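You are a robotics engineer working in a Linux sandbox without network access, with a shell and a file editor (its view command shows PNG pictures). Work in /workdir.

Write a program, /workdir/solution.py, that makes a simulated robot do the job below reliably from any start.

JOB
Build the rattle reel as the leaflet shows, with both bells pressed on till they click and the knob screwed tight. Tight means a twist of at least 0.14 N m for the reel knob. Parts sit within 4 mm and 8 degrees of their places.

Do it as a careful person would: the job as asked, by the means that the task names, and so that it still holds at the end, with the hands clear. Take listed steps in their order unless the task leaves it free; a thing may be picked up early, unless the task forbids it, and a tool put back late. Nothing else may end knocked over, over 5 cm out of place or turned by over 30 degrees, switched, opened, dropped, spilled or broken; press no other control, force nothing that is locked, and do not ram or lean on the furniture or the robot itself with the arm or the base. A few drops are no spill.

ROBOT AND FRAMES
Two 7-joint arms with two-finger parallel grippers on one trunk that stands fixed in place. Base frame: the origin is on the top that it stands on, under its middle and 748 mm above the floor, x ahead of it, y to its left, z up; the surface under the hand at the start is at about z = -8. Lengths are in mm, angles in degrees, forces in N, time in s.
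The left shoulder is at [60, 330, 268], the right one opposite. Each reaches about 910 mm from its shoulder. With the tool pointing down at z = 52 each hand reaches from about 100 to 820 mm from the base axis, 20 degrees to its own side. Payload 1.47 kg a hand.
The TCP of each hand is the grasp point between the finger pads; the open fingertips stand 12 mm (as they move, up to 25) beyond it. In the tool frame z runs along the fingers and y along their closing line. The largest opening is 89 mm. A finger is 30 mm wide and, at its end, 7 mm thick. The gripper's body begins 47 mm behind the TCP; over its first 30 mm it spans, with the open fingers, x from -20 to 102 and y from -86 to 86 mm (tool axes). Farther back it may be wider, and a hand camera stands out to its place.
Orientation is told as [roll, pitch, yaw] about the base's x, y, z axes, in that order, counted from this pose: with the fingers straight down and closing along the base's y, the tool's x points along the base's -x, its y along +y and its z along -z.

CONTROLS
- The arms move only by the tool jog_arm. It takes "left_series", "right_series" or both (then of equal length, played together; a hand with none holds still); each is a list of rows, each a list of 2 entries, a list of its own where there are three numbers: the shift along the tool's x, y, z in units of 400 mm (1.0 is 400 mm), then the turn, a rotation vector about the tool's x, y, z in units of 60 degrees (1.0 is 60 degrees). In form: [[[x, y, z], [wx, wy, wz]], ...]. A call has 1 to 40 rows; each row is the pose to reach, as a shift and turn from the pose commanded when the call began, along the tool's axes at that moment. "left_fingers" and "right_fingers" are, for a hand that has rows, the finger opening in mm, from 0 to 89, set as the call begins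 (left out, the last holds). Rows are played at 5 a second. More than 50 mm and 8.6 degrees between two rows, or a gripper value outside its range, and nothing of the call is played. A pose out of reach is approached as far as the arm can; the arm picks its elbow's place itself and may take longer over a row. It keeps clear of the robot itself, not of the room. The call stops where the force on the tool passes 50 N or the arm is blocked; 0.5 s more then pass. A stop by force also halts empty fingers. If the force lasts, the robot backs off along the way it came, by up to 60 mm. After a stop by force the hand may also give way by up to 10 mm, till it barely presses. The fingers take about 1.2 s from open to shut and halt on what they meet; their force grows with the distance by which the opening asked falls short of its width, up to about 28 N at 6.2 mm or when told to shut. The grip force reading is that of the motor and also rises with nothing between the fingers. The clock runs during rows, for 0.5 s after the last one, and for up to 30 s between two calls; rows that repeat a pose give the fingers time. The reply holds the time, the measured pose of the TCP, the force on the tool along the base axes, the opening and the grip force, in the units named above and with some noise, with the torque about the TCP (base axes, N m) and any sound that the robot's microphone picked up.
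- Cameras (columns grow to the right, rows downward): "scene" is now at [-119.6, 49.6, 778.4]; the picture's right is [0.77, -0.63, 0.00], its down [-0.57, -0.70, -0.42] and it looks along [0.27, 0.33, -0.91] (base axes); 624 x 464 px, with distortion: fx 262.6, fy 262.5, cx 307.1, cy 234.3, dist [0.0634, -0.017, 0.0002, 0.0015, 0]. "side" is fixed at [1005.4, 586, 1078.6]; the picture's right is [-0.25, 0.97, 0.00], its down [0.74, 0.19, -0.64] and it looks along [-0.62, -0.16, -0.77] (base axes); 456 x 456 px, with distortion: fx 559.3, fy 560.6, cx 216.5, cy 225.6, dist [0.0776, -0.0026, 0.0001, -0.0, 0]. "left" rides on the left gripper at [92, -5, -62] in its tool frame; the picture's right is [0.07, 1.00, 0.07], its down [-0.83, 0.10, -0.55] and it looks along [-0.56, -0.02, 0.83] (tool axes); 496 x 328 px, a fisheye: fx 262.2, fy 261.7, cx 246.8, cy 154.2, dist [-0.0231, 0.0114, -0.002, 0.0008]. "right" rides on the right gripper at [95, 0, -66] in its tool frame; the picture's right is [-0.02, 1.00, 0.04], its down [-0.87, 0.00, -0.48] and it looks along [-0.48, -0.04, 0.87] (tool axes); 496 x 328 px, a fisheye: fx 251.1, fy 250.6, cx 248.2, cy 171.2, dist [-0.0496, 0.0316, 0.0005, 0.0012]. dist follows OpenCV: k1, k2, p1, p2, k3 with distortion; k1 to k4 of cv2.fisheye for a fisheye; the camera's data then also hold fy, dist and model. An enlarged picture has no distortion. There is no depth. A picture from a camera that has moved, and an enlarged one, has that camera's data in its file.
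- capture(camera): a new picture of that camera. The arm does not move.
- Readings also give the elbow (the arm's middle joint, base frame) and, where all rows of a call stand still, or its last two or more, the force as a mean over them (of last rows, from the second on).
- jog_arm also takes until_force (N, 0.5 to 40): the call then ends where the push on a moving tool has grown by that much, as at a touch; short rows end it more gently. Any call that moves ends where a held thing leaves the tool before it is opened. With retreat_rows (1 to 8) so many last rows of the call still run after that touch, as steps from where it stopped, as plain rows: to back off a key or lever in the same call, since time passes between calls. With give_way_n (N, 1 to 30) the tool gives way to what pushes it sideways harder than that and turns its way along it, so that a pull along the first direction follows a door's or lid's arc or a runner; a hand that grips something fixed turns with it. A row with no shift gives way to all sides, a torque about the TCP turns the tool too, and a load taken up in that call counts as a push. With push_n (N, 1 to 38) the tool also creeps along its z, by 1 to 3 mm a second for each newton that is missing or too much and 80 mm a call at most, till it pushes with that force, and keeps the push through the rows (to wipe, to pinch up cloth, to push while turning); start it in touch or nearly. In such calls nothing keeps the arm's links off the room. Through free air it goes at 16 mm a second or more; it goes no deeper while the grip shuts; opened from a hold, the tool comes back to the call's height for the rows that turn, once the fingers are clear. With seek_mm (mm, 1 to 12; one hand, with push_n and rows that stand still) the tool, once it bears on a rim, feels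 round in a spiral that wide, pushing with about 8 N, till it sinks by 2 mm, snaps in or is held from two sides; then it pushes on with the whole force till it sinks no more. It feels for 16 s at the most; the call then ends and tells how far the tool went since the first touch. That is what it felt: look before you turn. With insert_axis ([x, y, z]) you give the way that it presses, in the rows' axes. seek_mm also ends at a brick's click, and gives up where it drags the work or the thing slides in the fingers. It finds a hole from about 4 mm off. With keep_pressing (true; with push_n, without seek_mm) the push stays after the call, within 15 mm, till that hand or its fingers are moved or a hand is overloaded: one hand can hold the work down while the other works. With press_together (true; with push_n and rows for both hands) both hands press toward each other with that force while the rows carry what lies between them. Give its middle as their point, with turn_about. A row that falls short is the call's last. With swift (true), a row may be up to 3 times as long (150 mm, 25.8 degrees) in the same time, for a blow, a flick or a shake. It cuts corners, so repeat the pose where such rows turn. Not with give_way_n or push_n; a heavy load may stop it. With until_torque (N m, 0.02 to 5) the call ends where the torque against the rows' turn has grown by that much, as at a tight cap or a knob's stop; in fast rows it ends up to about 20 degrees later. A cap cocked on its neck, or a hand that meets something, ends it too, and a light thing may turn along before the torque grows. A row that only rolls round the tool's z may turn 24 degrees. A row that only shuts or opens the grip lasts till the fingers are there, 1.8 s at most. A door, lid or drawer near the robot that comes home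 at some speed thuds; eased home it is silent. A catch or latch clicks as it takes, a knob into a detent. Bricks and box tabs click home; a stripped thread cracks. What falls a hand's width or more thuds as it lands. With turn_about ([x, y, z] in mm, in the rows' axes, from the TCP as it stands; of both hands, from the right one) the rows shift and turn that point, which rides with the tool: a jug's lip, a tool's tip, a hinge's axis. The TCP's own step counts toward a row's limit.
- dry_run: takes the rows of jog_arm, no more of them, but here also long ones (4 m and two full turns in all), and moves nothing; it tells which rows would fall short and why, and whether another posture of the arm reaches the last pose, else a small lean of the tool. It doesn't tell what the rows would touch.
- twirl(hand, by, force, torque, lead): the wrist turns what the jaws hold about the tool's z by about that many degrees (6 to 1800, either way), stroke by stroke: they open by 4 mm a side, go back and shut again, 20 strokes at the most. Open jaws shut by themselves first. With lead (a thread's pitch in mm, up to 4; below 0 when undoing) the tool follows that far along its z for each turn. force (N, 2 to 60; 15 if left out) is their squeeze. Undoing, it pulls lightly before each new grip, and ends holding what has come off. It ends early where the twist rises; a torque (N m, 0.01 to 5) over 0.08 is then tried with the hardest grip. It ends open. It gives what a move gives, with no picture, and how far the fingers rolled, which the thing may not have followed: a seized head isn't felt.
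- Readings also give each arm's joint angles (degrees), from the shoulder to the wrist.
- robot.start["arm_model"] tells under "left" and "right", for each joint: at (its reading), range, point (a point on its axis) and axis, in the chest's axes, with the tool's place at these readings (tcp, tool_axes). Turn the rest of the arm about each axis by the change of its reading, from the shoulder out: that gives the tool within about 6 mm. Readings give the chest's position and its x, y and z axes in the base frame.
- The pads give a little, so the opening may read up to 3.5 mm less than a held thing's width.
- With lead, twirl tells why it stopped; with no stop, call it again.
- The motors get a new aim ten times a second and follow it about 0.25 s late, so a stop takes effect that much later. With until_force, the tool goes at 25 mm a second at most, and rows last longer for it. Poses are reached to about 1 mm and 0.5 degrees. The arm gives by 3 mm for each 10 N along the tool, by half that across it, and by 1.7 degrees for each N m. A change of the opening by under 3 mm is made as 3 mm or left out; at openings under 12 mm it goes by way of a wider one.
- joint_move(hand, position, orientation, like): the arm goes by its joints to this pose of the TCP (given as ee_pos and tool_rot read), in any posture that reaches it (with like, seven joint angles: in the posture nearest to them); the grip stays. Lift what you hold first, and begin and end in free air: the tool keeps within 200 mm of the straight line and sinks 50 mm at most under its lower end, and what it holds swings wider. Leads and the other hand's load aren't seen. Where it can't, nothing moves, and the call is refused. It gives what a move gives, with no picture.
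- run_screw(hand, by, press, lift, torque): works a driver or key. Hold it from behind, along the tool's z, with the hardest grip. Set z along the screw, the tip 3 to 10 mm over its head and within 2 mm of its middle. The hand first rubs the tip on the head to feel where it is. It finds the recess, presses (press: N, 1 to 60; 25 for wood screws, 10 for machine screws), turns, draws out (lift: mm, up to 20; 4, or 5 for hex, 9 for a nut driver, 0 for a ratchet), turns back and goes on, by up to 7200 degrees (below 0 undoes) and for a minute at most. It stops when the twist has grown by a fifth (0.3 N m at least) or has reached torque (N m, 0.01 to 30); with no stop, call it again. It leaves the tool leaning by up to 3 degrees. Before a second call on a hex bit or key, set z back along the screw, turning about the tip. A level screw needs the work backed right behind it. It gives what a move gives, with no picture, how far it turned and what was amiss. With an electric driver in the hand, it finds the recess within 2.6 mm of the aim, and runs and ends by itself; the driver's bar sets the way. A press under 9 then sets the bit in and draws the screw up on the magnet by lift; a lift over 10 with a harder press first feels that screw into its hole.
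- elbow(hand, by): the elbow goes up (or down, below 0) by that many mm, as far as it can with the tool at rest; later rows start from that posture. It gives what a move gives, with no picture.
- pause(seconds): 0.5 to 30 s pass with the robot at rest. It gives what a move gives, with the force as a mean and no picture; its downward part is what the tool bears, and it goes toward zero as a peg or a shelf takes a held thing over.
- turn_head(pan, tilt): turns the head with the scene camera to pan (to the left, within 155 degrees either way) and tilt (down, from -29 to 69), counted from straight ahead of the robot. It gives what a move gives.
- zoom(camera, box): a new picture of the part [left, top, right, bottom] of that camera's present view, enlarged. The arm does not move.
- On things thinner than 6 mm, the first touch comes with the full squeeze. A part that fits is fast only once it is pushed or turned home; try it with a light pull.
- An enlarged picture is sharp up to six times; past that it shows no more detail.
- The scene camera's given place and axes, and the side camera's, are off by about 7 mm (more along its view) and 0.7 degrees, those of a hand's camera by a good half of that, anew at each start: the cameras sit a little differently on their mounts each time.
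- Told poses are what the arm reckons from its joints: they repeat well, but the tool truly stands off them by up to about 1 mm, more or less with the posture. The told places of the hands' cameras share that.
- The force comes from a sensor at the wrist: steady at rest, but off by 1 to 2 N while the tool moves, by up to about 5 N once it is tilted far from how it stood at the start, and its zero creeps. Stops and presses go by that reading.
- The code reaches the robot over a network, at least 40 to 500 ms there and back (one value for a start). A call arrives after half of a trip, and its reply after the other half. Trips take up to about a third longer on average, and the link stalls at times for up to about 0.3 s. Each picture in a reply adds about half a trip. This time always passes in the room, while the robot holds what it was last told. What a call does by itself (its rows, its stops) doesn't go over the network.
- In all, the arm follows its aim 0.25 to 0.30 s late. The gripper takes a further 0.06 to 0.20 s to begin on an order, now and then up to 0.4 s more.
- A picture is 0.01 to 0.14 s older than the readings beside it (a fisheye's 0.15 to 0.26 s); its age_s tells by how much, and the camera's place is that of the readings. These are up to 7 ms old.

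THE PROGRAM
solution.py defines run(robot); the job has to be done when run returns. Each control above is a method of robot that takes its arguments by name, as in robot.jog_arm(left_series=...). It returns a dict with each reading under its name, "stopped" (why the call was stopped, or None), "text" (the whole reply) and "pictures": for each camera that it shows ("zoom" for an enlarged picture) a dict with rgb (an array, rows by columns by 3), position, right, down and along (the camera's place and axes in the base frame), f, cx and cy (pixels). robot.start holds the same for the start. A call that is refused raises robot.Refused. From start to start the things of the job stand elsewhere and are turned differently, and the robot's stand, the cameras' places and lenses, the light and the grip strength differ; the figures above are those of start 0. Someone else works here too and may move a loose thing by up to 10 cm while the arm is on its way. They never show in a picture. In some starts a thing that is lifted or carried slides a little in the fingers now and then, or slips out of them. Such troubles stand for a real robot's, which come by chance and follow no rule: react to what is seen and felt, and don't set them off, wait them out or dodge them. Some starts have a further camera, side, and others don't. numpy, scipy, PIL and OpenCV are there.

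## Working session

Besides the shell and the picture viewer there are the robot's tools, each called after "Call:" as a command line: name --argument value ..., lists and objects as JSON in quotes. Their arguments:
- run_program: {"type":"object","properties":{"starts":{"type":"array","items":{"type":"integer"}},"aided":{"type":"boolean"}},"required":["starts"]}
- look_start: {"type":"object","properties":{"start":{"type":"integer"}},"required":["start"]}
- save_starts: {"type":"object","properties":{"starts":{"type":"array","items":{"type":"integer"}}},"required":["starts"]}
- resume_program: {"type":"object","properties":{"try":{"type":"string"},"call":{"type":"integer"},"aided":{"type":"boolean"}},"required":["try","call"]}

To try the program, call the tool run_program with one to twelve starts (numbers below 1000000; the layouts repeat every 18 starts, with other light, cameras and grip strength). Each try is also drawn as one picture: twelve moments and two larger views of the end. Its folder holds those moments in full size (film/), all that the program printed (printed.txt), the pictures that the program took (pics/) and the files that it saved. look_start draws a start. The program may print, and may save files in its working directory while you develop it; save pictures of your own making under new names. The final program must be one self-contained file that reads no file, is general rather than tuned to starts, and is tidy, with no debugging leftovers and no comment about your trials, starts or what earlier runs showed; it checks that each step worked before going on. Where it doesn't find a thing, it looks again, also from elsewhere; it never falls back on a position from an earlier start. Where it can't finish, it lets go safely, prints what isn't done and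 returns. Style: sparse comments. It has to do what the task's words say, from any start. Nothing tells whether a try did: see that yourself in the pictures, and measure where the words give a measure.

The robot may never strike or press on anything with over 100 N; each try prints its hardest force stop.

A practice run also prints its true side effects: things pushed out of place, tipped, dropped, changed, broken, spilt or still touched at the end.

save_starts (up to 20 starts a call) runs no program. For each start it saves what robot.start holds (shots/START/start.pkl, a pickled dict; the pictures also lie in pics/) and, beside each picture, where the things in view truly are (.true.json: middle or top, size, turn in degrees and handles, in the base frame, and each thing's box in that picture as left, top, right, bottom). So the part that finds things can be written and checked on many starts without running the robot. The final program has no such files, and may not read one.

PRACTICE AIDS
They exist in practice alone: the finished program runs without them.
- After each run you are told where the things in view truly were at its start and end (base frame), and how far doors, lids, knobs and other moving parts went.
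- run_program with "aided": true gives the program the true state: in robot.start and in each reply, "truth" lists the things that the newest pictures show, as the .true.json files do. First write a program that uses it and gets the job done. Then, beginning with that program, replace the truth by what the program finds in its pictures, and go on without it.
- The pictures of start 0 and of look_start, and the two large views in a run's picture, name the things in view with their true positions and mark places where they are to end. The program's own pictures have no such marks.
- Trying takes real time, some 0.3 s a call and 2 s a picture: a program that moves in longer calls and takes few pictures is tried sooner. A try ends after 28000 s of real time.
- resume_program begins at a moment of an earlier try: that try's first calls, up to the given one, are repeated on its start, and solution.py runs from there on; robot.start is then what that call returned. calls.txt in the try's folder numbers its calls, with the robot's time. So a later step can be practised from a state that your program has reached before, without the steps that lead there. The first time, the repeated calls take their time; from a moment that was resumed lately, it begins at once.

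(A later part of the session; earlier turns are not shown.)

Call:
run_program --starts '[400,401,402,405,407,408,413,414]' --aided true

```text
start 400: the program ran to its end; ended at 1140 s after 618 calls; force stops 0; side effects: none; picture: runs/059_start400/film.png
truly, at the start (base frame, mm): reel wall plate middle [246.0, -28.0, 61.0], turned -89.0 degrees; axle spacer middle [4.0, 83.0, 6.0], turned -22.0 degrees; pegged disc middle [152.0, 196.0, 14.0], turned -89.0 degrees; reel rung middle [337.0, -77.0, 29.0], turned 70.0 degrees; reel rung middle [331.0, -122.0, 29.0], turned -54.0 degrees; reel rung middle [346.0, -204.0, 29.0], turned 151.0 degrees; reel rung middle [231.0, -218.0, 29.0], turned 143.0 degrees; cover disc middle [333.0, 330.0, 12.0], turned 67.0 degrees; sleigh bell middle [194.0, -308.0, 9.0], turned -89.0 degrees; sleigh bell middle [141.0, -197.0, 9.0], turned 109.0 degrees; reel knob middle [71.0, -72.0, 9.0], turned 163.0 degrees; reel leaflet middle [528.0, -23.0, 137.0], turned -86.0 degrees; decoy back middle [371.0, -522.0, 21.0], turned -84.0 degrees; decoy wing middle [277.0, -443.0, 11.0], turned -80.0 degrees; decoy leaflet middle [570.0, -701.0, 137.0], turned -86.0 degrees; decoy wing middle [178.0, -426.0, 11.0], turned -90.0 degrees
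truly, at the end (base frame, mm): reel wall plate middle [247.0, -29.0, 61.0], turned -87.0 degrees; axle spacer middle [247.0, -28.0, 23.0], turned 177.0 degrees; pegged disc middle [248.0, -28.0, 45.0], turned -85.0 degrees; reel rung middle [250.0, -68.0, 70.0], turned 118.0 degrees; reel rung middle [245.0, 11.0, 70.0], turned -79.0 degrees; reel rung middle [287.0, -25.0, 70.0], turned 169.0 degrees; reel rung middle [208.0, -31.0, 70.0], turned -108.0 degrees; cover disc middle [248.0, -28.0, 103.0], turned -85.0 degrees; sleigh bell middle [273.0, -50.0, 54.0], turned -147.0 degrees; sleigh bell middle [222.0, -7.0, 54.0], turned 70.0 degrees; reel knob middle [247.0, -29.0, 127.0], turned -33.0 degrees
Setback: the bell is not in the fingers
Setback: the bell is not in the fingers
The reel is built: both bells clicked and the knob is tight.

start 401: the program ran to its end; ended at 1073 s after 566 calls; force stops 0; side effects: none; picture: runs/059_start401/film.png
truly, at the start (base frame, mm): reel wall plate middle [258.0, 57.0, 61.0], turned -93.0 degrees; axle spacer middle [448.0, -202.0, 5.0], turned -95.0 degrees; pegged disc middle [301.0, 373.0, 13.0], turned -60.0 degrees; reel rung middle [423.0, -34.0, 28.0], turned -79.0 degrees; reel rung middle [63.0, -176.0, 28.0], turned 126.0 degrees; reel rung middle [251.0, -94.0, 28.0], turned 0.0 degrees; reel rung middle [353.0, 68.0, 28.0], turned 129.0 degrees; cover disc middle [36.0, 146.0, 11.0], turned 127.0 degrees; sleigh bell middle [311.0, 225.0, 8.0], turned -107.0 degrees; sleigh bell middle [393.0, -97.0, 8.0], turned 116.0 degrees; reel knob middle [154.0, 42.0, 8.0], turned 3.0 degrees; reel leaflet middle [574.0, 96.0, 128.0], turned -91.0 degrees
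truly, at the end (base frame, mm): reel wall plate middle [259.0, 59.0, 61.0], turned -91.0 degrees; axle spacer middle [259.0, 58.0, 23.0], turned -66.0 degrees; pegged disc middle [259.0, 59.0, 45.0], turned 89.0 degrees; reel rung middle [259.0, 19.0, 70.0], turned -170.0 degrees; reel rung middle [220.0, 60.0, 70.0], turned 34.0 degrees; reel rung middle [299.0, 58.0, 70.0], turned -46.0 degrees; reel rung middle [260.0, 98.0, 70.0], turned 144.0 degrees; cover disc middle [259.0, 59.0, 102.0], turned 89.0 degrees; sleigh bell middle [236.0, 82.0, 53.0], turned 143.0 degrees; sleigh bell middle [282.0, 35.0, 53.0], turned -127.0 degrees; reel knob middle [259.0, 59.0, 127.0], turned 140.0 degrees
Setback: the bell is not where it seemed to be
The reel is built: both bells clicked and the knob is tight.

start 402: the program ran to its end; ended at 1169 s after 539 calls; force stops 0; side effects: none; picture: runs/059_start402/film.png
truly, at the start (base frame, mm): reel wall plate middle [255.0, -117.0, 58.0], turned 177.0 degrees; axle spacer middle [247.0, -201.0, 5.0], turned -23.0 degrees; pegged disc middle [415.0, 45.0, 13.0], turned 42.0 degrees; reel rung middle [416.0, -48.0, 27.0], turned -98.0 degrees; reel rung middle [113.0, -78.0, 27.0], turned 8.0 degrees; reel rung middle [369.0, -126.0, 27.0], turned -95.0 degrees; reel rung middle [465.0, -63.0, 27.0], turned 11.0 degrees; cover disc middle [493.0, 236.0, 11.0], turned -153.0 degrees; sleigh bell middle [306.0, -2.0, 8.0], turned 149.0 degrees; sleigh bell middle [425.0, -100.0, 8.0], turned -52.0 degrees; reel knob middle [81.0, -175.0, 8.0], turned 162.0 degrees; reel leaflet middle [603.0, -118.0, 128.0], turned -98.0 degrees; decoy wing middle [336.0, -446.0, 11.0], turned -136.0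 degrees; decoy wing middle [186.0, -477.0, 11.0], turned -95.0 degrees; decoy back middle [324.0, -592.0, 23.0], turned -96.0 degrees
truly, at the end (base frame, mm): reel wall plate middle [257.0, -118.0, 58.0], turned -179.0 degrees; axle spacer middle [257.0, -119.0, 22.0], turned -22.0 degrees; pegged disc middle [257.0, -119.0, 42.0], turned -177.0 degrees; reel rung middle [294.0, -117.0, 66.0], turned 143.0 degrees; reel rung middle [219.0, -121.0, 66.0], turned -4.0 degrees; reel rung middle [259.0, -156.0, 66.0], turned -97.0 degrees; reel rung middle [255.0, -82.0, 66.0], turned 119.0 degrees; cover disc middle [257.0, -119.0, 97.0], turned 2.0 degrees; sleigh bell middle [278.0, -96.0, 50.0], turned 125.0 degrees; sleigh bell middle [236.0, -142.0, 50.0], turned 113.0 degrees; reel knob middle [257.0, -118.0, 119.0], turned 109.0 degrees
Setback: the pegged disc lies otherwise than it seemed
The reel is built: both bells clicked and the knob is tight.

start 405: the program ran to its end; ended at 1027 s after 504 calls; force stops 0; side effects: none; picture: runs/059_start405/film.png
truly, at the start (base frame, mm): reel wall plate middle [280.0, 254.0, 54.0], turned 172.0 degrees; axle spacer middle [282.0, 114.0, -1.0], turned 154.0 degrees; pegged disc middle [348.0, 595.0, 7.0], turned 109.0 degrees; reel rung middle [198.0, -4.0, 22.0], turned 41.0 degrees; reel rung middle [412.0, 207.0, 22.0], turned 59.0 degrees; reel rung middle [255.0, 58.0, 22.0], turned 159.0 degrees; reel rung middle [351.0, 339.0, 22.0], turned 37.0 degrees; cover disc middle [248.0, 425.0, 5.0], turned -61.0 degrees; sleigh bell middle [191.0, 93.0, 3.0], turned 174.0 degrees; sleigh bell middle [286.0, 27.0, 3.0], turned -15.0 degrees; reel knob middle [457.0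, 260.0, 3.0], turned -85.0 degrees; reel leaflet middle [605.0, 213.0, 133.0], turned -97.0 degrees; decoy wing middle [298.0, -191.0, 4.0], turned -90.0 degrees; decoy back middle [358.0, -257.0, 16.0], turned -95.0 degrees
truly, at the end (base frame, mm): reel wall plate middle [285.0, 255.0, 54.0], turned 175.0 degrees; axle spacer middle [286.0, 255.0, 17.0], turned 179.0 degrees; pegged disc middle [286.0, 255.0, 39.0], turned -3.0 degrees; reel rung middle [284.0, 216.0, 63.0], turned 68.0 degrees; reel rung middle [288.0, 294.0, 63.0], turned -153.0 degrees; reel rung middle [325.0, 253.0, 63.0], turned 157.0 degrees; reel rung middle [247.0, 257.0, 63.0], turned -57.0 degrees; cover disc middle [285.0, 255.0, 95.0], turned 177.0 degrees; sleigh bell middle [261.0, 233.0, 47.0], turned -11.0 degrees; sleigh bell middle [310.0, 277.0, 47.0], turned -44.0 degrees; reel knob middle [285.0, 255.0, 119.0], turned -28.0 degrees
The reel is built: both bells clicked and the knob is tight.

start 407: the program ran to its end; ended at 1502 s after 683 calls; force stops 0; side effects: none; picture: runs/059_start407/film.png
truly, at the start (base frame, mm): reel wall plate middle [231.0, 280.0, 52.0], turned -90.0 degrees; axle spacer middle [273.0, 425.0, -2.0], turned 84.0 degrees; pegged disc middle [456.0, 630.0, 6.0], turned 11.0 degrees; reel rung middle [151.0, 414.0, 21.0], turned 167.0 degrees; reel rung middle [393.0, 216.0, 21.0], turned -171.0 degrees; reel rung middle [87.0, 137.0, 21.0], turned 75.0 degrees; reel rung middle [71.0, 223.0, 21.0], turned -50.0 degrees; cover disc middle [118.0, 658.0, 4.0], turned -171.0 degrees; sleigh bell middle [366.0, 296.0, 2.0], turned -127.0 degrees; sleigh bell middle [334.0, 456.0, 2.0], turned -92.0 degrees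; reel knob middle [184.0, 451.0, 2.0], turned 88.0 degrees; decoy back middle [413.0, -58.0, 16.0], turned -107.0 degrees; decoy wing middle [318.0, -7.0, 4.0], turned -103.0 degrees; reel leaflet middle [573.0, 281.0, 117.0], turned -82.0 degrees; decoy wing middle [217.0, -46.0, 4.0], turned -95.0 degrees
truly, at the end (base frame, mm): reel wall plate middle [233.0, 285.0, 52.0], turned -91.0 degrees; axle spacer middle [233.0, 286.0, 16.0], turned 23.0 degrees; pegged disc middle [233.0, 286.0, 37.0], turned -91.0 degrees; reel rung middle [234.0, 324.0, 61.0], turned 62.0 degrees; reel rung middle [232.0, 247.0, 61.0], turned -112.0 degrees; reel rung middle [271.0, 284.0, 61.0], turned 165.0 degrees; reel rung middle [195.0, 286.0, 61.0], turned 23.0 degrees; cover disc middle [232.0, 286.0, 93.0], turned -91.0 degrees; sleigh bell middle [211.0, 309.0, 45.0], turned -34.0 degrees; sleigh bell middle [255.0, 263.0, 45.0], turned 145.0 degrees; reel knob middle [233.0, 285.0, 116.0], turned -166.0 degrees
Setback: the bell is not in the fingers
The reel is built: both bells clicked and the knob is tight.

start 408: the program ran to its end; ended at 1055 s after 535 calls; force stops 1, the hardest at 50 N; side effects: none; picture: runs/059_start408/film.png
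truly, at the start (base frame, mm): reel wall plate middle [226.0, -36.0, 53.0], turned -39.0 degrees; axle spacer middle [428.0, -126.0, -2.0], turned 75.0 degrees; pegged disc middle [211.0, 251.0, 6.0], turned 65.0 degrees; reel rung middle [454.0, -203.0, 21.0], turned 17.0 degrees; reel rung middle [251.0, -329.0, 21.0], turned 54.0 degrees; reel rung middle [482.0, -258.0, 21.0], turned -117.0 degrees; reel rung middle [146.0, -225.0, 21.0], turned -5.0 degrees; cover disc middle [473.0, 273.0, 4.0], turned -165.0 degrees; sleigh bell middle [390.0, -111.0, 1.0], turned -132.0 degrees; sleigh bell middle [364.0, -30.0, 1.0], turned -49.0 degrees; reel knob middle [272.0, 95.0, 1.0], turned -66.0 degrees; reel leaflet middle [615.0, -44.0, 122.0], turned -87.0 degrees; decoy wing middle [349.0, -398.0, 3.0], turned -78.0 degrees; decoy back middle [464.0, -506.0, 14.0], turned -130.0 degrees; decoy wing middle [279.0, -486.0, 3.0], turned -92.0 degrees; decoy tail middle [460.0, -689.0, 3.0], turned -141.0 degrees
truly, at the end (base frame, mm): reel wall plate middle [226.0, -37.0, 53.0], turned -39.0 degrees; axle spacer middle [226.0, -37.0, 16.0], turned 103.0 degrees; pegged disc middle [226.0, -37.0, 38.0], turned 141.0 degrees; reel rung middle [250.0, -7.0, 62.0], turned 173.0 degrees; reel rung middle [200.0, -68.0, 62.0], turned -1.0 degrees; reel rung middle [256.0, -62.0, 62.0], turned -111.0 degrees; reel rung middle [195.0, -13.0, 62.0], turned -150.0 degrees; cover disc middle [226.0, -37.0, 95.0], turned 51.0 degrees; sleigh bell middle [258.0, -34.0, 46.0], turned 121.0 degrees; sleigh bell middle [193.0, -40.0, 46.0], turned -4.0 degrees; reel knob middle [226.0, -37.0, 119.0], turned 34.0 degrees
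Setback: the rung lies otherwise than it seemed
The reel is built: both bells clicked and the knob is tight.

start 413: the program ran to its end; ended at 1119 s after 586 calls; force stops 0; side effects: none; picture: runs/059_start413/film.png
truly, at the start (base frame, mm): reel wall plate middle [413.0, 5.0, 58.0], turned -171.0 degrees; axle spacer middle [404.0, -167.0, 5.0], turned -121.0 degrees; pegged disc middle [179.0, 38.0, 13.0], turned 12.0 degrees; reel rung middle [427.0, 91.0, 27.0], turned 53.0 degrees; reel rung middle [579.0, 4.0, 27.0], turned -157.0 degrees; reel rung middle [636.0, 258.0, 27.0], turned -165.0 degrees; reel rung middle [513.0, 119.0, 27.0], turned -143.0 degrees; cover disc middle [149.0, -168.0, 11.0], turned -167.0 degrees; sleigh bell middle [638.0, 24.0, 8.0], turned 107.0 degrees; sleigh bell middle [588.0, 81.0, 8.0], turned 56.0 degrees; reel knob middle [430.0, 162.0, 8.0], turned 54.0 degrees; reel leaflet middle [401.0, 340.0, 123.0], turned 7.0 degrees
truly, at the end (base frame, mm): reel wall plate middle [415.0, 7.0, 58.0], turned -168.0 degrees; axle spacer middle [416.0, 7.0, 22.0], turned -106.0 degrees; pegged disc middle [415.0, 7.0, 43.0], turned 10.0 degrees; reel rung middle [378.0, 1.0, 67.0], turned 124.0 degrees; reel rung middle [408.0, 44.0, 67.0], turned -162.0 degrees; reel rung middle [422.0, -30.0, 67.0], turned 70.0 degrees; reel rung middle [453.0, 14.0, 67.0], turned 137.0 degrees; cover disc middle [415.0, 7.0, 98.0], turned -170.0 degrees; sleigh bell middle [433.0, 33.0, 51.0], turned 89.0 degrees; sleigh bell middle [397.0, -19.0, 51.0], turned 16.0 degrees; reel knob middle [415.0, 7.0, 121.0], turned 161.0 degrees
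Setback: the left hand gets too few views of the plate
Setback: the bell is not in the fingers
The reel is built: both bells clicked and the knob is tight.

start 414: the program ran to its end; ended at 1031 s after 535 calls; force stops 0; side effects: none; picture: runs/059_start414/film.png
truly, at the start (base frame, mm): reel wall plate middle [259.0, 419.0, 54.0], turned -178.0 degrees; axle spacer middle [378.0, 450.0, -1.0], turned 127.0 degrees; pegged disc middle [363.0, 660.0, 7.0], turned -179.0 degrees; reel rung middle [453.0, 270.0, 22.0], turned 128.0 degrees; reel rung middle [247.0, 205.0, 22.0], turned -108.0 degrees; reel rung middle [151.0, 99.0, 22.0], turned 101.0 degrees; reel rung middle [385.0, 173.0, 22.0], turned 15.0 degrees; cover disc middle [89.0, 562.0, 5.0], turned -13.0 degrees; sleigh bell middle [424.0, 106.0, 2.0], turned 6.0 degrees; sleigh bell middle [38.0, 103.0, 2.0], turned 34.0 degrees; reel knob middle [404.0, 266.0, 2.0], turned 28.0 degrees; decoy back middle [410.0, -79.0, 16.0], turned -95.0 degrees; reel leaflet middle [585.0, 377.0, 128.0], turned -85.0 degrees; decoy wing middle [329.0, -107.0, 4.0], turned -91.0 degrees; decoy wing middle [225.0, -50.0, 4.0], turned -136.0 degrees; decoy tail middle [438.0, -281.0, 5.0], turned -136.0 degrees
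truly, at the end (base frame, mm): reel wall plate middle [260.0, 422.0, 54.0], turned -174.0 degrees; axle spacer middle [261.0, 422.0, 17.0], turned 102.0 degrees; pegged disc middle [260.0, 422.0, 38.0], turned -173.0 degrees; reel rung middle [299.0, 427.0, 62.0], turned 134.0 degrees; reel rung middle [222.0, 418.0, 62.0], turned -102.0 degrees; reel rung middle [265.0, 384.0, 62.0], turned -12.0 degrees; reel rung middle [256.0, 462.0, 62.0], turned 7.0 degrees; cover disc middle [260.0, 422.0, 94.0], turned -83.0 degrees; sleigh bell middle [240.0, 397.0, 46.0], turned 78.0 degrees; sleigh bell middle [280.0, 448.0, 46.0], turned 64.0 degrees; reel knob middle [260.0, 422.0, 118.0], turned -62.0 degrees
The reel is built: both bells clicked and the knob is tight.
```

```bash
cd /workdir && grep -n "stopped" runs/059_start408/out.txt | cut -c1-300; echo ----; grep -n "not where" runs/059_start401/*.txt | cut -c1-300; ls runs/059_start408; wc -l src/*.py
```

```text
3:[91]   #35 jog_arm {'until_force': 3} stopped in row 16 (right hand): touch [226.3, -35.5, 139.8] F [0.4, -0.5, 0.6] T [0.03, 0.07, 0.0]
4:[92]   #36 jog_arm {} stopped in row 2 (right hand): the force on the tool passed its limit at 50 N (the readings are from after the stop) [225.4, -35.4, 139.9] F [0.5, -0.4, 0.5] T [0.01, 0.07, 0.0]
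43:[360]   #171 jog_arm {'until_force': 4} stopped in row 10 (right hand): touch [192.6, -40.7, 83.1] F [0.0, -0.3, 0.4] T [0.02, 0.05, 0.01]
63:[473]   #232 jog_arm {'until_force': 4} stopped in row 9 (right hand): touch [260.5, -35.1, 83.2] F [0.6, 0.1, 0.1] T [-0.04, 0.11, 0.01]
160:[854]   #438 jog_arm {'until_force': 4} stopped in row 7 (left hand): touch [226.7, -36.6, 147.8] F [0.6, 0.5, 0.1] T [-0.07, 0.13, 0.01]
204:[1031]   #521 jog_arm {'until_torque': 0.12} stopped in row 10 (left hand): the torque grew by the amount asked [226.8, -36.7, 139.5] F [0.9, 0.6, 0.4] T [-0.11, 0.14, 0.03]
----
runs/059_start401/out.txt:32:[210] >>> Setback: the bell is not where it seemed to be call 107
runs/059_start401/printed.txt:1:Setback: the bell is not where it seemed to be
calls.txt
film
film.png
out.txt
pics
printed.txt
solution.py
views.pkl
   114 src/10_geom.py
   133 src/20_shapes.py
   155 src/30_vision.py
   163 src/40_finding.py
    68 src/45_room.py
    90 src/50_arm.py
   326 src/60_hand.py
   409 src/70_sight.py
   537 src/80_job.py
     6 src/90_run.py
  2001 total
```

```bash
cd /workdir && cat src/80_job.py
```

```text
# ---------------------------------------------------------------- planning a move

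FINGER_HALF, GAPE = 15.3, 9

# Holds on an upright part: the tool's lean, the height on the part's axis of the fingertips' edge, and the
# axis's place along that edge. A leaning tool lets the axle pass the palm.
HOLDS = {SPACER: [(38, 3.6, -12), (0, 2, 0)], PEGGED: [(38, 16, -11), (0, 15, 0)], BELL: [(0, 9, 0)],
         RUNG: [(0, 28, 0)], COVER: [(0, 12, 0)], KNOB: [(0, 7, 0)], PLATE: [(0, 96, 0), (20, 102, -4)]}

# The height at which a part first meets what it goes onto, and how far back and up the hand stays to see that.
ENTRY = {SPACER: 126.3, PEGGED: 126.3, BELL: 48, RUNG: 52, COVER: 126.3, KNOB: 126.3}
STAND_OFF = {PLATE: (30, 0), SPACER: (50, 25), PEGGED: (110, 30), BELL: (0, 15), RUNG: (0, 15), COVER: (70, 90), KNOB: (10, 40)}


class Plan:
    """Which hand takes which part, and how. With `places` the part is to be laid at one of them, else fitted."""

    def __init__(self, cost=np.inf, hand=None, part=None, hold=None, posture=None):
        self.cost, self.hand, self.part, self.hold, self.posture, self.places = cost, hand, part, hold, posture, None


def cheapest(plans):
    return min(plans, key=lambda plan: plan.cost, default=Plan())


class Planner:
    def __init__(self, sight):
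        self.sight, self.room = sight, sight.room

    def tip(self, shape):
        return finger_tip(WIDTH[shape] * self.room.size)

    def raised(self, tool, shape, floor):
        """The tool, lifted if need be so that the fingertips clear the floor or the disc."""
        floor += 0.7 + 10 * (shape in DISCS)
        return tool + Z * max(0, floor - min(tool([x, 0, self.tip(shape)])[2] for x in (-FINGER_HALF, FINGER_HALF)))

    def fit_holds(self, shape):
        """Tool poses in the frame of an upright part."""
        return [Pose(Z * height * self.room.size - R @ [across, 0, self.tip(shape)], R)
                for lean, height, across in HOLDS[shape] for R in (leaning(yaw, lean) for yaw in range(0, 360, 15))]

    def stand_holds(self, part):
        """Holds that lean one way, so that the part turns toward upright as they come to lean the other way."""
        holds, tilt = [], part.pose.tilt
        point = part.pose(Z * self.room.size * (WAIST[part.shape] + (2 if next_tilt(part) else -3)))
        height = point[2] - self.room.foot(part) - 1
        leans = (tilt - next_tilt(part)) * np.array([0.6, 0.53, 0.68, -0.32, -0.38, -0.45])
        for lean, yaw in itertools.product(leans, range(0, 360, 30) if tilt > 170 else [heading(part.pose.axis)]):
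            cos, sin, _ = compass(abs(lean))
            across = min(4, height / sin - FINGER_HALF)
            depth = min(6, (height - (FINGER_HALF + across) * sin) / cos)
            R = leaning(yaw + 180 * (lean > 0), lean)
            holds.append(part.pose.inv @ Pose(point - R @ [np.sign(lean) * across, 0, self.tip(part.shape) - depth], R))
        return holds

    def shunt_holds(self, part, leans, offsets, skews=()):
        """Holds that will do for shifting the part as it lies: off the fingers' middle, and a bell also a little askew."""
        point, floor = part.pose(Z * self.room.size * WAIST[part.shape]), self.room.foot(part)
        step = {0: 20, 180: 20, 90: 90, 94: 90}.get(resting_tilt(part), 180)
        yaws = heading(part.pose.axis) + np.r_[0:360:step, skews * (part.shape is BELL)]
        return [part.pose.inv @ self.raised(Pose(point - R @ [across, 0, self.tip(part.shape) - 8], R), part.shape, floor)
                for R in (leaning(yaw, lean) for lean in leans for yaw in yaws) for across in offsets]

    def seats(self, shape):
        """The free places for a part of this shape, each in every way round that fits."""
        size, sight = self.room.size, self.sight
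        base = sight.plate.pose
        if shape in (BELL, RUNG, COVER):
            base = sight.fitted(PEGGED)[0].pose @ Pose(-Z * SEAT[PEGGED] * size)
        places = [base @ Pose(np.array([x, y, SEAT[shape]]) * size) for x, y in {BELL: STUDS, RUNG: PEGS}.get(shape, [(0, 0)])]
        if shape is COVER:
            places = [sight.plate.pose @ Pose(Z * SEAT[COVER] * size)]
        return [Pose(place.p, turn(Z * (base.yaw + yaw))) for place in places for yaw in range(0, 360, shape.period or 15)
                if all(norm(place.p - part.pose.p) > 10 for part in sight.fitted(shape))]

    def bare_spots(self, part, count):
        """Roomy places near the part and the middle, between things that are known to stand on the table."""
        room, sight = self.room, self.sight
        bare = cv2.distanceTransform(np.uint8(sight.cells < 0.25), cv2.DIST_L2, 3).clip(0, 99) * CELL
        spots = np.insert(sight.places, 2, room.table + 5, -1)[::3, ::3].reshape(-1, 3)
        gap = np.min([bare[::3, ::3].ravel(), *room.distances(spots, [part])], 0) - max(part.shape.radius, 30)
        worth = np.minimum(gap, 70) - norm(spots - part.pose.p) / 12 - norm(spots - [330, 0, 0]) / 6
        corners = room.feet + sight.stands + [leaflet([x, 0, 0]) for leaflet in room.leaflets[:1] for x in (-150, 150)]
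        worth[(gap < 10) | (Delaunay(np.array(corners)[:, :2]).find_simplex(spots[:, :2]) < 0)], chosen = -np.inf, []
        while len(chosen) < count and worth.max() > -np.inf:
            chosen.append(room.spot(spots[worth.argmax()]))
            worth[norm(spots - chosen[-1]) < 90] = -np.inf
        return [room.spot(room.middle(part))] + chosen

    def pick_track(self, part, hold):
        tool = part.pose @ hold
        return [tool + 75 * Z, tool + 35 * Z, tool]

    def lay_track(self, shape, place, hold):
        from_above = Pose(R=turn(Z * -heading(hold.axis) * (abs(place.axis[2]) < 0.9)))
        tool = self.raised(place @ from_above @ hold, shape, self.room.table)
        return [tool + 75 * Z, tool + 35 * Z, tool]

    def fit_track(self, shape, seat, hold):
        """Where the tool looks from, where it stands over the seat, and where it lets go."""
        tool, top = seat @ hold, self.sight.plate.pose(Z * PLATE.height * self.room.size)
        over = tool + Z * (top[2] - seat.p[2])
        back, up = STAND_OFF[shape]
        if shape in (SPACER, PEGGED) and hold.axis[2] < -0.95:
            tool += Z * max(0, top[2] - tool.p[2] - 44)
        return [over + (up * Z - back * compass(tool.yaw)), over + 10 * Z, tool]

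    def rate_places(self, hand, part, places, holds, track):
        """Costs and first postures, by hold and place."""
        tracks = [track(part.shape, place, hold) for hold in holds for place in places]
        keys = np.array([np.r_[t[0].p, t[-1].p, 50 * t[0].R.ravel()] for t in tracks]).round()
        _, first, again = np.unique(keys + 0.0, axis=0, return_index=True, return_inverse=True)
        cost, q = hand.appraise([tracks[i] for i in first], self.room.width(part.shape, holds[0]) + GAPE, skip=[part])
        fall = [t[-1](hold.inv.p)[2] - place.p[2] for t, (hold, place) in zip(tracks, itertools.product(holds, places))]
        again = again.reshape(len(holds), -1)
        return cost[again] + 0.2 * np.reshape(fall, again.shape), q[again]

    def plan(self, part, holds, places, track, extra=0):
        plans, widths = [], [self.room.width(part.shape, hold) for hold in holds]
        for hand, width in itertools.product(self.sight.rig.hands, set(widths)):
            alike = [hold for hold, w in zip(holds, widths) if w == width]
            cost, q = hand.appraise([self.pick_track(part, hold) for hold in alike], width + GAPE)
            usable = np.flatnonzero(cost < np.inf)
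            if len(usable):
                then, ends = self.rate_places(hand, part, places, [alike[i] for i in usable], track)
                cost[usable] += hand.effort(q[usable]) + (then + extra + hand.effort(ends, q[usable, None])).min(1)
                best = cost.argmin()
                plans.append(Plan(cost[best] + 2 * (width != widths[0]), hand, part, alike[best], q[best]))
        return cheapest(plans)

    def plan_fit(self, part):
        return self.plan(part, self.fit_holds(part.shape), self.seats(part.shape), self.fit_track)

    def awkwardness(self, shapes):
        """The cost of the hardest free seat for these shapes."""
        worst = 0
        for shape in shapes:
            seats = self.seats(shape)
            cost = [self.rate_places(hand, Part(shape, Pose()), seats, self.fit_holds(shape), self.fit_track)[0]
                    for hand in self.sight.rig.hands]
            worst = max(worst, np.min(cost, (0, 1)).reshape(-1, 360 // (shape.period or 15)).min(1).max())
        return worst

    def better_stand(self, shapes, now):
        """A small shift of the plate over bare table that makes these seats easier, if there is one."""
        room, sight = self.room, self.sight
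        stands, options = sight.plate.pose, [(now - 2, None)]
        board = stands((grid(1, 0.2) + Z / 2) * PLATE.board * room.size)
        for shift in 38 * compass(np.arange(0, 360, 30)):
            if all(gap.min() > 10 for gap in room.distances(board + shift, sight.fitted())):
                sight.move_plate(stands + shift)
                options.append((self.awkwardness(shapes), shift))
        sight.move_plate(stands)
        return min(options, key=lambda option: option[0])[1]

    def plan_stand(self, part):
        spot, tilt = self.room.spot(self.room.middle(part)), next_tilt(part)
        places = part.shape.rests(tilt, spot, self.room.size) if tilt else every_way(Pose(spot))
        return self.plan(part, self.stand_holds(part), places, self.lay_track)

    def plan_move(self, part, holds, tilt):
        """Lays the part at this tilt where the next move comes easy."""
        lies, places, outlook = part.pose, [], []
        for spot in self.bare_spots(part, 4):
            for part.pose in part.shape.rests(tilt, spot, self.room.size)[::3] if tilt else [Pose(spot)]:
                ways = [part.pose] if tilt % 180 else every_way(part.pose)
                places += ways
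                outlook += [(self.plan_stand(part).cost + 6) if tilt else self.plan_fit(part).cost] * len(ways)
        part.pose = lies
        plan = self.plan(part, holds, places, self.lay_track, np.add(outlook, 4))
        plan.places = dict(zip(places, outlook))
        return plan


def next_tilt(part):
    """A part on its head goes onto its side before it is stood up."""
    return min(TILTS[part.shape], key=lambda tilt: abs(tilt - 90)) * (part.pose.tilt > 115)


def every_way(pose):
    return [pose @ Pose(R=turn(Z * yaw)) for yaw in range(0, 360, 20)]


# ---------------------------------------------------------------- the job

EASY = 11
PITCH, TIGHT = 1.25, 0.22


class Job:
    def __init__(self, robot):
        self.rig = Rig(robot)
        self.room, self.sight = self.rig.room, Sight(self.rig)
        self.planner = Planner(self.sight)
        self.clear = {hand: 400 for hand in self.rig.hands}
        self.made_room, self.reopened = False, False

    def rise(self, hand):
        """Goes straight up to where the hand last was clear of things."""
        if hand in self.clear:
            hand.shift(Z * max(0, self.clear.pop(hand) - hand.aim.p[2]), 30)

    def pick(self, plan):
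        hand, part = plan.hand, plan.part
        planned = part.pose @ plan.hold
        hand.travel(plan.posture)
        hand.shunned.append(plan.posture)
        hand.fingers(self.room.width(part.shape, plan.hold) + GAPE)
        self.sight.inspect(hand, part)
        if part.pose.tilt < 45:
            turns = [part.pose @ Pose(R=turn(Z * yaw)) for yaw in range(0, 360, part.shape.period or 1)]
            part.pose = min(turns, key=lambda pose: abs(wrap((pose @ plan.hold).yaw - planned.yaw)))
        high, _, tool = self.planner.pick_track(part, plan.hold)
        if norm(rotvec(tool.R @ planned.R.T)) > 12 or hand.appraise([[tool]], hand.opening)[0][0] == np.inf:
            raise Trouble(f'the {part.shape.name} lies otherwise than it seemed')
        self.clear[hand] = high.p[2]
        if not hand.lower(tool):
            raise Trouble(f'the hand stopped short of the {part.shape.name}')
        hand.fingers(0)
        hand.load, hand.grip, hand.shown = part, hand.pose.inv @ part.pose, None
        hand.grip += -Y * hand.grip(Z * WAIST[part.shape])[1]
        hand.check_load()
        hand.shunned.pop()
        self.sight.watch_load(hand)
        self.rise(hand)

    def carry(self, hand, places, track, extra=0):
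        """Takes the load toward the handiest place; returns which."""
        (cost,), (q,) = self.planner.rate_places(hand, hand.load, places, [hand.grip.inv], track)
        best = hand.visit(cost + hand.effort(q) + np.minimum(extra, 50), q)
        if best is None:
            raise NoWay(f'the {hand.load.shape.name} cannot be brought there')
        self.clear[hand] = hand.pose.p[2]
        return best

    def release(self, hand, part, place):
        hand.load, part.pose, part.astray, self.room.clutter_height = None, place, False, CLUTTER_HEIGHT
        hand.fingers(self.room.width(part.shape, hand.grip.inv) + GAPE - 1)

    def lay(self, hand, places):
        part = hand.load
        place = list(places)[self.carry(hand, list(places), self.planner.lay_track, list(places.values()))]
        self.sight.watch_load(hand)
        tool = self.planner.lay_track(part.shape, place, hand.grip.inv)[-1]
        if hand.lower(tool + 6 * Z, 3):
            hand.line(tool + -1.5 * Z, 1.5, until_force=4)
        self.release(hand, part, place)
        self.rise(hand)

    def fit(self, hand):
        part, shape, sight, planner = hand.load, hand.load.shape, self.sight, self.planner
        self.carry(hand, planner.seats(shape), planner.fit_track)
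        if shape is RUNG:  # a push on the reel can unseat what is on it
            sight.doubt(BELL, RUNG)
        elif shape is COVER and not self.reopened:
            sight.doubt(RUNG)
        clicks = self.rig.clicks
        for _ in range(3):
            if shape is KNOB:
                self.unwind(hand)
            sight.watch_load(hand)
            sight.watch_reel(hand)
            held = hand.pose @ hand.grip
            seat = min(planner.seats(shape), key=lambda s: norm((s.p - held.p)[:2]) + abs(wrap(s.yaw - held.yaw)))
            entry = seat + Z * (ENTRY[shape] - SEAT[shape]) * self.room.size
            look, over, tool = planner.fit_track(shape, seat, hand.grip.inv)
            hand.line(over)
            with contextlib.suppress(Slipped):
                hand.lower(entry @ hand.grip.inv + 3 * Z, 0.35)
                if not (self.start_thread(hand) if shape is KNOB else self.slide(hand, tool)):
                    self.withdraw(hand, over, look)
                    continue
            self.release(hand, part, entry if shape is KNOB else seat)
            part.fitted, part.merit = True, 0.9
            part.fast |= shape is BELL and self.rig.clicks > clicks or shape is COVER and abs(self.askew()) < 3
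            self.withdraw(hand, over, look)
            hand.shunned.clear()
            return sight.check_seat(part, hand)
        raise Trouble(f'the {shape.name} does not go on')

    def withdraw(self, hand, over, look):
        hand.shift(Z * (over.p[2] - hand.aim.p[2]), 14)
        hand.line(Pose(look.p, hand.aim.R) if norm(rotvec(look.R @ hand.aim.R.T)) > 100 else look)

    def slide(self, hand, tool):
        """Lowers the load to its seat, feeling for the hole where it catches; tells whether it got there."""
        def left():
            return hand.pose.p[2] - tool.p[2]

        for depth, step, short in ((8, 2, -1), (200, 6, 14), (16, 2, -1)):
            by = min(depth, left() - short)
            if by > 1.5 and left() > 2.5 and not hand.shift(-Z * by, step, until_force=6) and left() > 3:
                stuck = left()
                hand.jog([hand.aim] * 2, push_n=8, seek_mm=3, insert_axis=(-Z @ hand.aim.R).tolist())
                if left() > stuck - 2:
                    break
        return left() < 3.5

    def reach_over(self, part, opening):
        """Brings an empty hand over a fitted part; returns the hand and its track."""
        planner, sight = self.planner, self.sight
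        seat = Pose(part.pose.p, turn(Z * part.pose.yaw))
        tracks = [planner.fit_track(part.shape, seat, hold) for hold in planner.fit_holds(part.shape)]
        hand, which = self.rig.send(lambda h: h.appraise(tracks, opening, [part]))
        if not hand.calibrated:
            sight.calibrate(hand, sight.level(sight.plate.pose))
            return self.reach_over(part, opening)
        self.clear[hand] = hand.pose.p[2]
        sight.watch_reel(hand)
        look, over, tool = (pose + (part.pose.p - seat.p) for pose in tracks[which])
        hand.line(over, fingers=opening)
        return hand, look, over, tool

    def make_room(self, shape):
        """Where the seats are hard to get at, lifts the plate a little by its axle and sets it down aside."""
        sight, now = self.sight, self.planner.awkwardness([shape])
        if now < (np.inf if self.made_room else EASY / 2):
            return False
        shift = self.planner.better_stand(self.missing() if sight.fitted(PEGGED) else [shape], now)
        if shift is None:
            return False
        self.made_room = True
        hand, look, over, tool = self.reach_over(sight.plate, WIDTH[PLATE] + 2 * GAPE)
        if hand.lower(tool):
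            hand.fingers(0)
            for by in (5 * Z, shift, -5 * Z):
                hand.shift(by, 4)
            sight.move_plate(sight.plate.pose + shift)
            hand.fingers(WIDTH[PLATE] + 2 * GAPE)
        self.withdraw(hand, over, look + shift)
        sight.watch_reel(hand)
        return True

    def take_off(self, cover):
        """Lays the cover aside again, to get at a bare peg."""
        cover.fitted, cover.fast, self.reopened = False, False, True
        plan = self.planner.plan_move(cover, self.planner.fit_holds(COVER), 0)
        if plan.cost == np.inf:
            raise Stuck('the cover cannot be laid aside')
        self.pick(plan)
        self.sight.doubt(BELL, RUNG)
        self.lay(plan.hand, plan.places)

    def fasten(self, part):
        """Presses a bell home, turns the cover square, or screws the knob tight."""
        hand, look, over, tool = self.reach_over(part, 0 if part.shape is BELL else WIDTH[part.shape] + GAPE)
        part.fast = {BELL: self.press, COVER: self.true_up, KNOB: self.screw}[part.shape](hand, part, tool)
        part.merit = 0.9
        self.withdraw(hand, over, look)
        self.sight.check_seat(part, hand)
        if not part.fast:
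            raise Trouble(f'the {part.shape.name} is not home yet')

    def press(self, hand, bell, tool):
        """Presses with the shut fingertips; tells whether it clicked, or has stayed mute under three full presses."""
        top, clicks = Pose(bell.pose(Z * (BELL.height * self.room.size + finger_tip(0))), tool.R), self.rig.clicks
        if hand.lower(top + 8 * Z):
            hand.shift(-11 * Z, 2, until_force=4)
        for _ in range(45):
            if self.rig.clicks > clicks or hand.push > 42 or norm(hand.pose.p - top.p + 2 * Z) > 7:
                break
            straight = norm(hand.force[:2]) < 2 + hand.push / 15  # a sideways load jams the bell on its stud
            hand.shift(hand.bear(46 if straight else hand.push, hand.pose.p + hand.force / 4))
        bell.mute = 0 if self.rig.clicks > clicks else bell.mute + (hand.push > 38)
        hand.relax()
        return self.rig.clicks > clicks or bell.mute == 3

    def askew(self):
        return wrap(self.sight.fitted(PEGGED)[0].pose.yaw - self.sight.plate.pose.yaw, 180)

    def true_up(self, hand, cover, tool):
        """Turns the reel by its cover so that it stands on the plate as in the leaflet."""
        if not hand.lower(tool):
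            return False
        hand.fingers(0)
        arrived = hand.line(hand.aim.turned(turn(-Z * self.askew()), cover.pose.p))
        for part in self.sight.fitted(PEGGED, BELL, RUNG, COVER):
            part.pose = part.pose.turned(turn(Z * (hand.pose.yaw - tool.yaw)), cover.pose.p)
        hand.fingers(WIDTH[COVER] + GAPE)
        return arrived

    def roll(self, hand, degrees, step, shift=0, **options):
        """Turns the tool clockwise about the knob's axis, following its thread."""
        axis, rows = (hand.aim @ hand.grip).p, int(abs(degrees) / step) + 1
        sink = Z * PITCH * max(0, degrees) / 360
        return hand.jog([hand.aim.turned(turn(-Z * degrees * k / rows), axis) + (shift * min(1, k / min(rows, 3)) - sink * k / rows)
                         for k in [*range(1, rows + 1), rows]], **options)

    def unwind(self, hand):
        self.roll(hand, -hand.roll_room(-1), 20)

    def follow(self, hand, push):
        """The shift that gives way sideways while it bears on the knob, so that the plate stays put."""
        return hand.bear(push, hand.pose.p + hand.force / 8)

    def stroke(self, hand, push):
        """Turns the knob as far as the wrist goes; tells whether it ran free."""
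        for _ in range(2):
            hand.shift(self.follow(hand, push))
        room = hand.roll_room(1)
        return all(self.roll(hand, room / 4, 9, self.follow(hand, push), until_torque=0.12) for _ in range(4))

    def start_thread(self, hand):
        """Sets the knob on the axle and turns it; a light pull tells whether the thread has caught."""
        if hand.shift(-9 * Z, 1.5, until_force=4) and hand.push < 2:
            return False
        if not self.stroke(hand, 5):
            self.unwind(hand)
            return False
        for _ in range(4):
            hand.shift(self.follow(hand, -3))
            if hand.push < -1.5:
                return True
        return False

    def screw(self, hand, knob, tool):
        """Turns the knob stroke by stroke; tells whether it came tight."""
        hand.grip = tool.inv @ knob.pose
        seat = Pose(self.sight.plate.pose(Z * SEAT[KNOB] * self.room.size))
        tool += Z * (seat.p[2] - knob.pose.p[2])
        for _ in range(14 if hand.lower(tool) else 0):
            self.unwind(hand)
            hand.shift(Z * (tool.p[2] - hand.pose.p[2]))
            hand.tare()
            hand.fingers(0)
            gripped = abs(hand.opening + 0.8 - WIDTH[KNOB] * self.room.size) < 3
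            tight = gripped and not self.stroke(hand, 8) and self.tighten(hand)
            hand.relax()
            hand.fingers(WIDTH[KNOB] + GAPE)
            knob.pose = seat + Z * (not tight) * max(0, knob.pose.p[2] - seat.p[2] - 0.8 * PITCH)
            if tight or not gripped:
                return tight
        return False

    def tighten(self, hand):
        for _ in range(3):
            hand.shift(self.follow(hand, 9))
        for _ in range(14):
            self.roll(hand, 3, 2, self.follow(hand, 9))
            if hand.twist > TIGHT:
                return True
        return False

    def choose(self, shape):
        """The next move for a part of this shape, or None if it had to look first."""
        sight, planner = self.sight, self.planner
        parts = sight.need(shape)
        upright = [p for p in parts if p.pose.tilt < 45]
        for part in upright:
            if part.merit == 1 and any(norm(seat.p - part.pose.p) < 4 for seat in planner.seats(shape)):
                part.fitted = True
                return None
        plan = cheapest(planner.plan_fit(p) for p in upright if p.merit == 1 or p.merit > 0.62 and shape is not BELL)
        if plan.cost > EASY:
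            for part in parts:
                if part.merit < 1:
                    return sight.confirm(part)
            stands = [planner.plan_move(p, planner.stand_holds(p), next_tilt(p)) for p in parts if p not in upright]
            plan = cheapest([plan] + stands)
        for bar, *ways in ((2 if plan.places else 1, (0, 28, -25), [0]), (4, (0, 25, -22, 48, -42), (-9, 9), (16, -16, 164, 196))):
            if plan.cost > bar * EASY:
                shunts = [planner.plan_move(p, planner.shunt_holds(p, *ways), resting_tilt(p)) for p in parts]
                plan = cheapest([plan] + shunts)
        if plan.cost > 4 * EASY and self.room.clutter_height > RIM_HEIGHT:
            self.room.clutter_height = RIM_HEIGHT
            return None
        if plan.cost == np.inf:
            parts[0].astray = True
            raise Stuck(f'no hand gets at the {shape.name}')
        return plan

    def advance(self, shape):
        """One look or one move toward fitting the next part of this shape."""
        sight = self.sight
        if not sight.fitted(PLATE) or sight.plate.merit < 1:
            sight.secure_plate()
        elif astray := [part for part in self.room.parts if part.astray]:
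            sight.seek(astray[0])
        elif sight.unexplored(sight.plate.pose.p, 200):
            sight.scout(sight.plate.pose.p)
        elif unchecked := [part for part in sight.fitted() if part.merit < 1]:
            sight.check_seat(unchecked[0])
        elif shape is RUNG and (covers := [p for p in self.room.parts if p.shape is COVER and sight.on_axle(p)]):
            self.take_off(covers[0])
        elif slack := [part for part in sight.fitted() if not part.fast]:
            self.fasten(slack[0])
        elif not self.make_room(shape) and (plan := self.choose(shape)):
            if sight.unexplored(plan.part.pose.p, 180 if plan.places else 110):
                sight.scout(plan.part.pose.p)
            elif not plan.hand.calibrated:
                sight.calibrate(plan.hand, sight.level(sight.plate.pose))
            else:
                self.pick(plan)
                self.lay(plan.hand, plan.places) if plan.places else self.fit(plan.hand)

    def free_hands(self):
        """Gets both hands clear of things and puts down what they hold."""
        for hand in self.rig.hands:
            if hand.shut and not hand.load:
                hand.fingers(min(89, hand.opening + 10))
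            self.rise(hand)
            if part := hand.load:
                spots = self.planner.bare_spots(part, 4)
                with contextlib.suppress(NoWay):
                    self.lay(hand, {place: i for i, spot in enumerate(spots) for place in every_way(Pose(spot))} | {part.pose: 9})
            if part := hand.load:
                self.clear[hand] = hand.aim.p[2]
                hand.shift(Z * (self.room.table - hand.aim.p[2]), 8, until_force=4)
                self.release(hand, part, hand.pose @ hand.grip)
                self.rise(hand)

    def missing(self):
        return [shape for shape in SEAT if sum(p.fast and p.merit == 1 for p in self.sight.fitted(shape)) < KIT[shape]]

    def build(self):
        setbacks = 0
        for step in range(120):
            if not self.missing() or setbacks > 24:
                break
            try:
                self.free_hands()
                self.advance(self.missing()[0]) if step else self.sight.survey()
            except (Trouble, LookupError, ValueError) as trouble:
                print(f'Setback: {trouble}')
                setbacks += 4 if isinstance(trouble, Stuck) else 1

    def finish(self):
        with contextlib.suppress(Trouble):
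            self.free_hands()
        for hand in self.rig.hands:
            with contextlib.suppress(Trouble):
                hand.park()
        undone = [shape.name for shape in self.missing()] + ['the click of a bell' for p in self.sight.fitted() if p.mute]
        print('Not done: ' + ', '.join(undone) if undone else 'The reel is built: both bells clicked and the knob is tight.')
```

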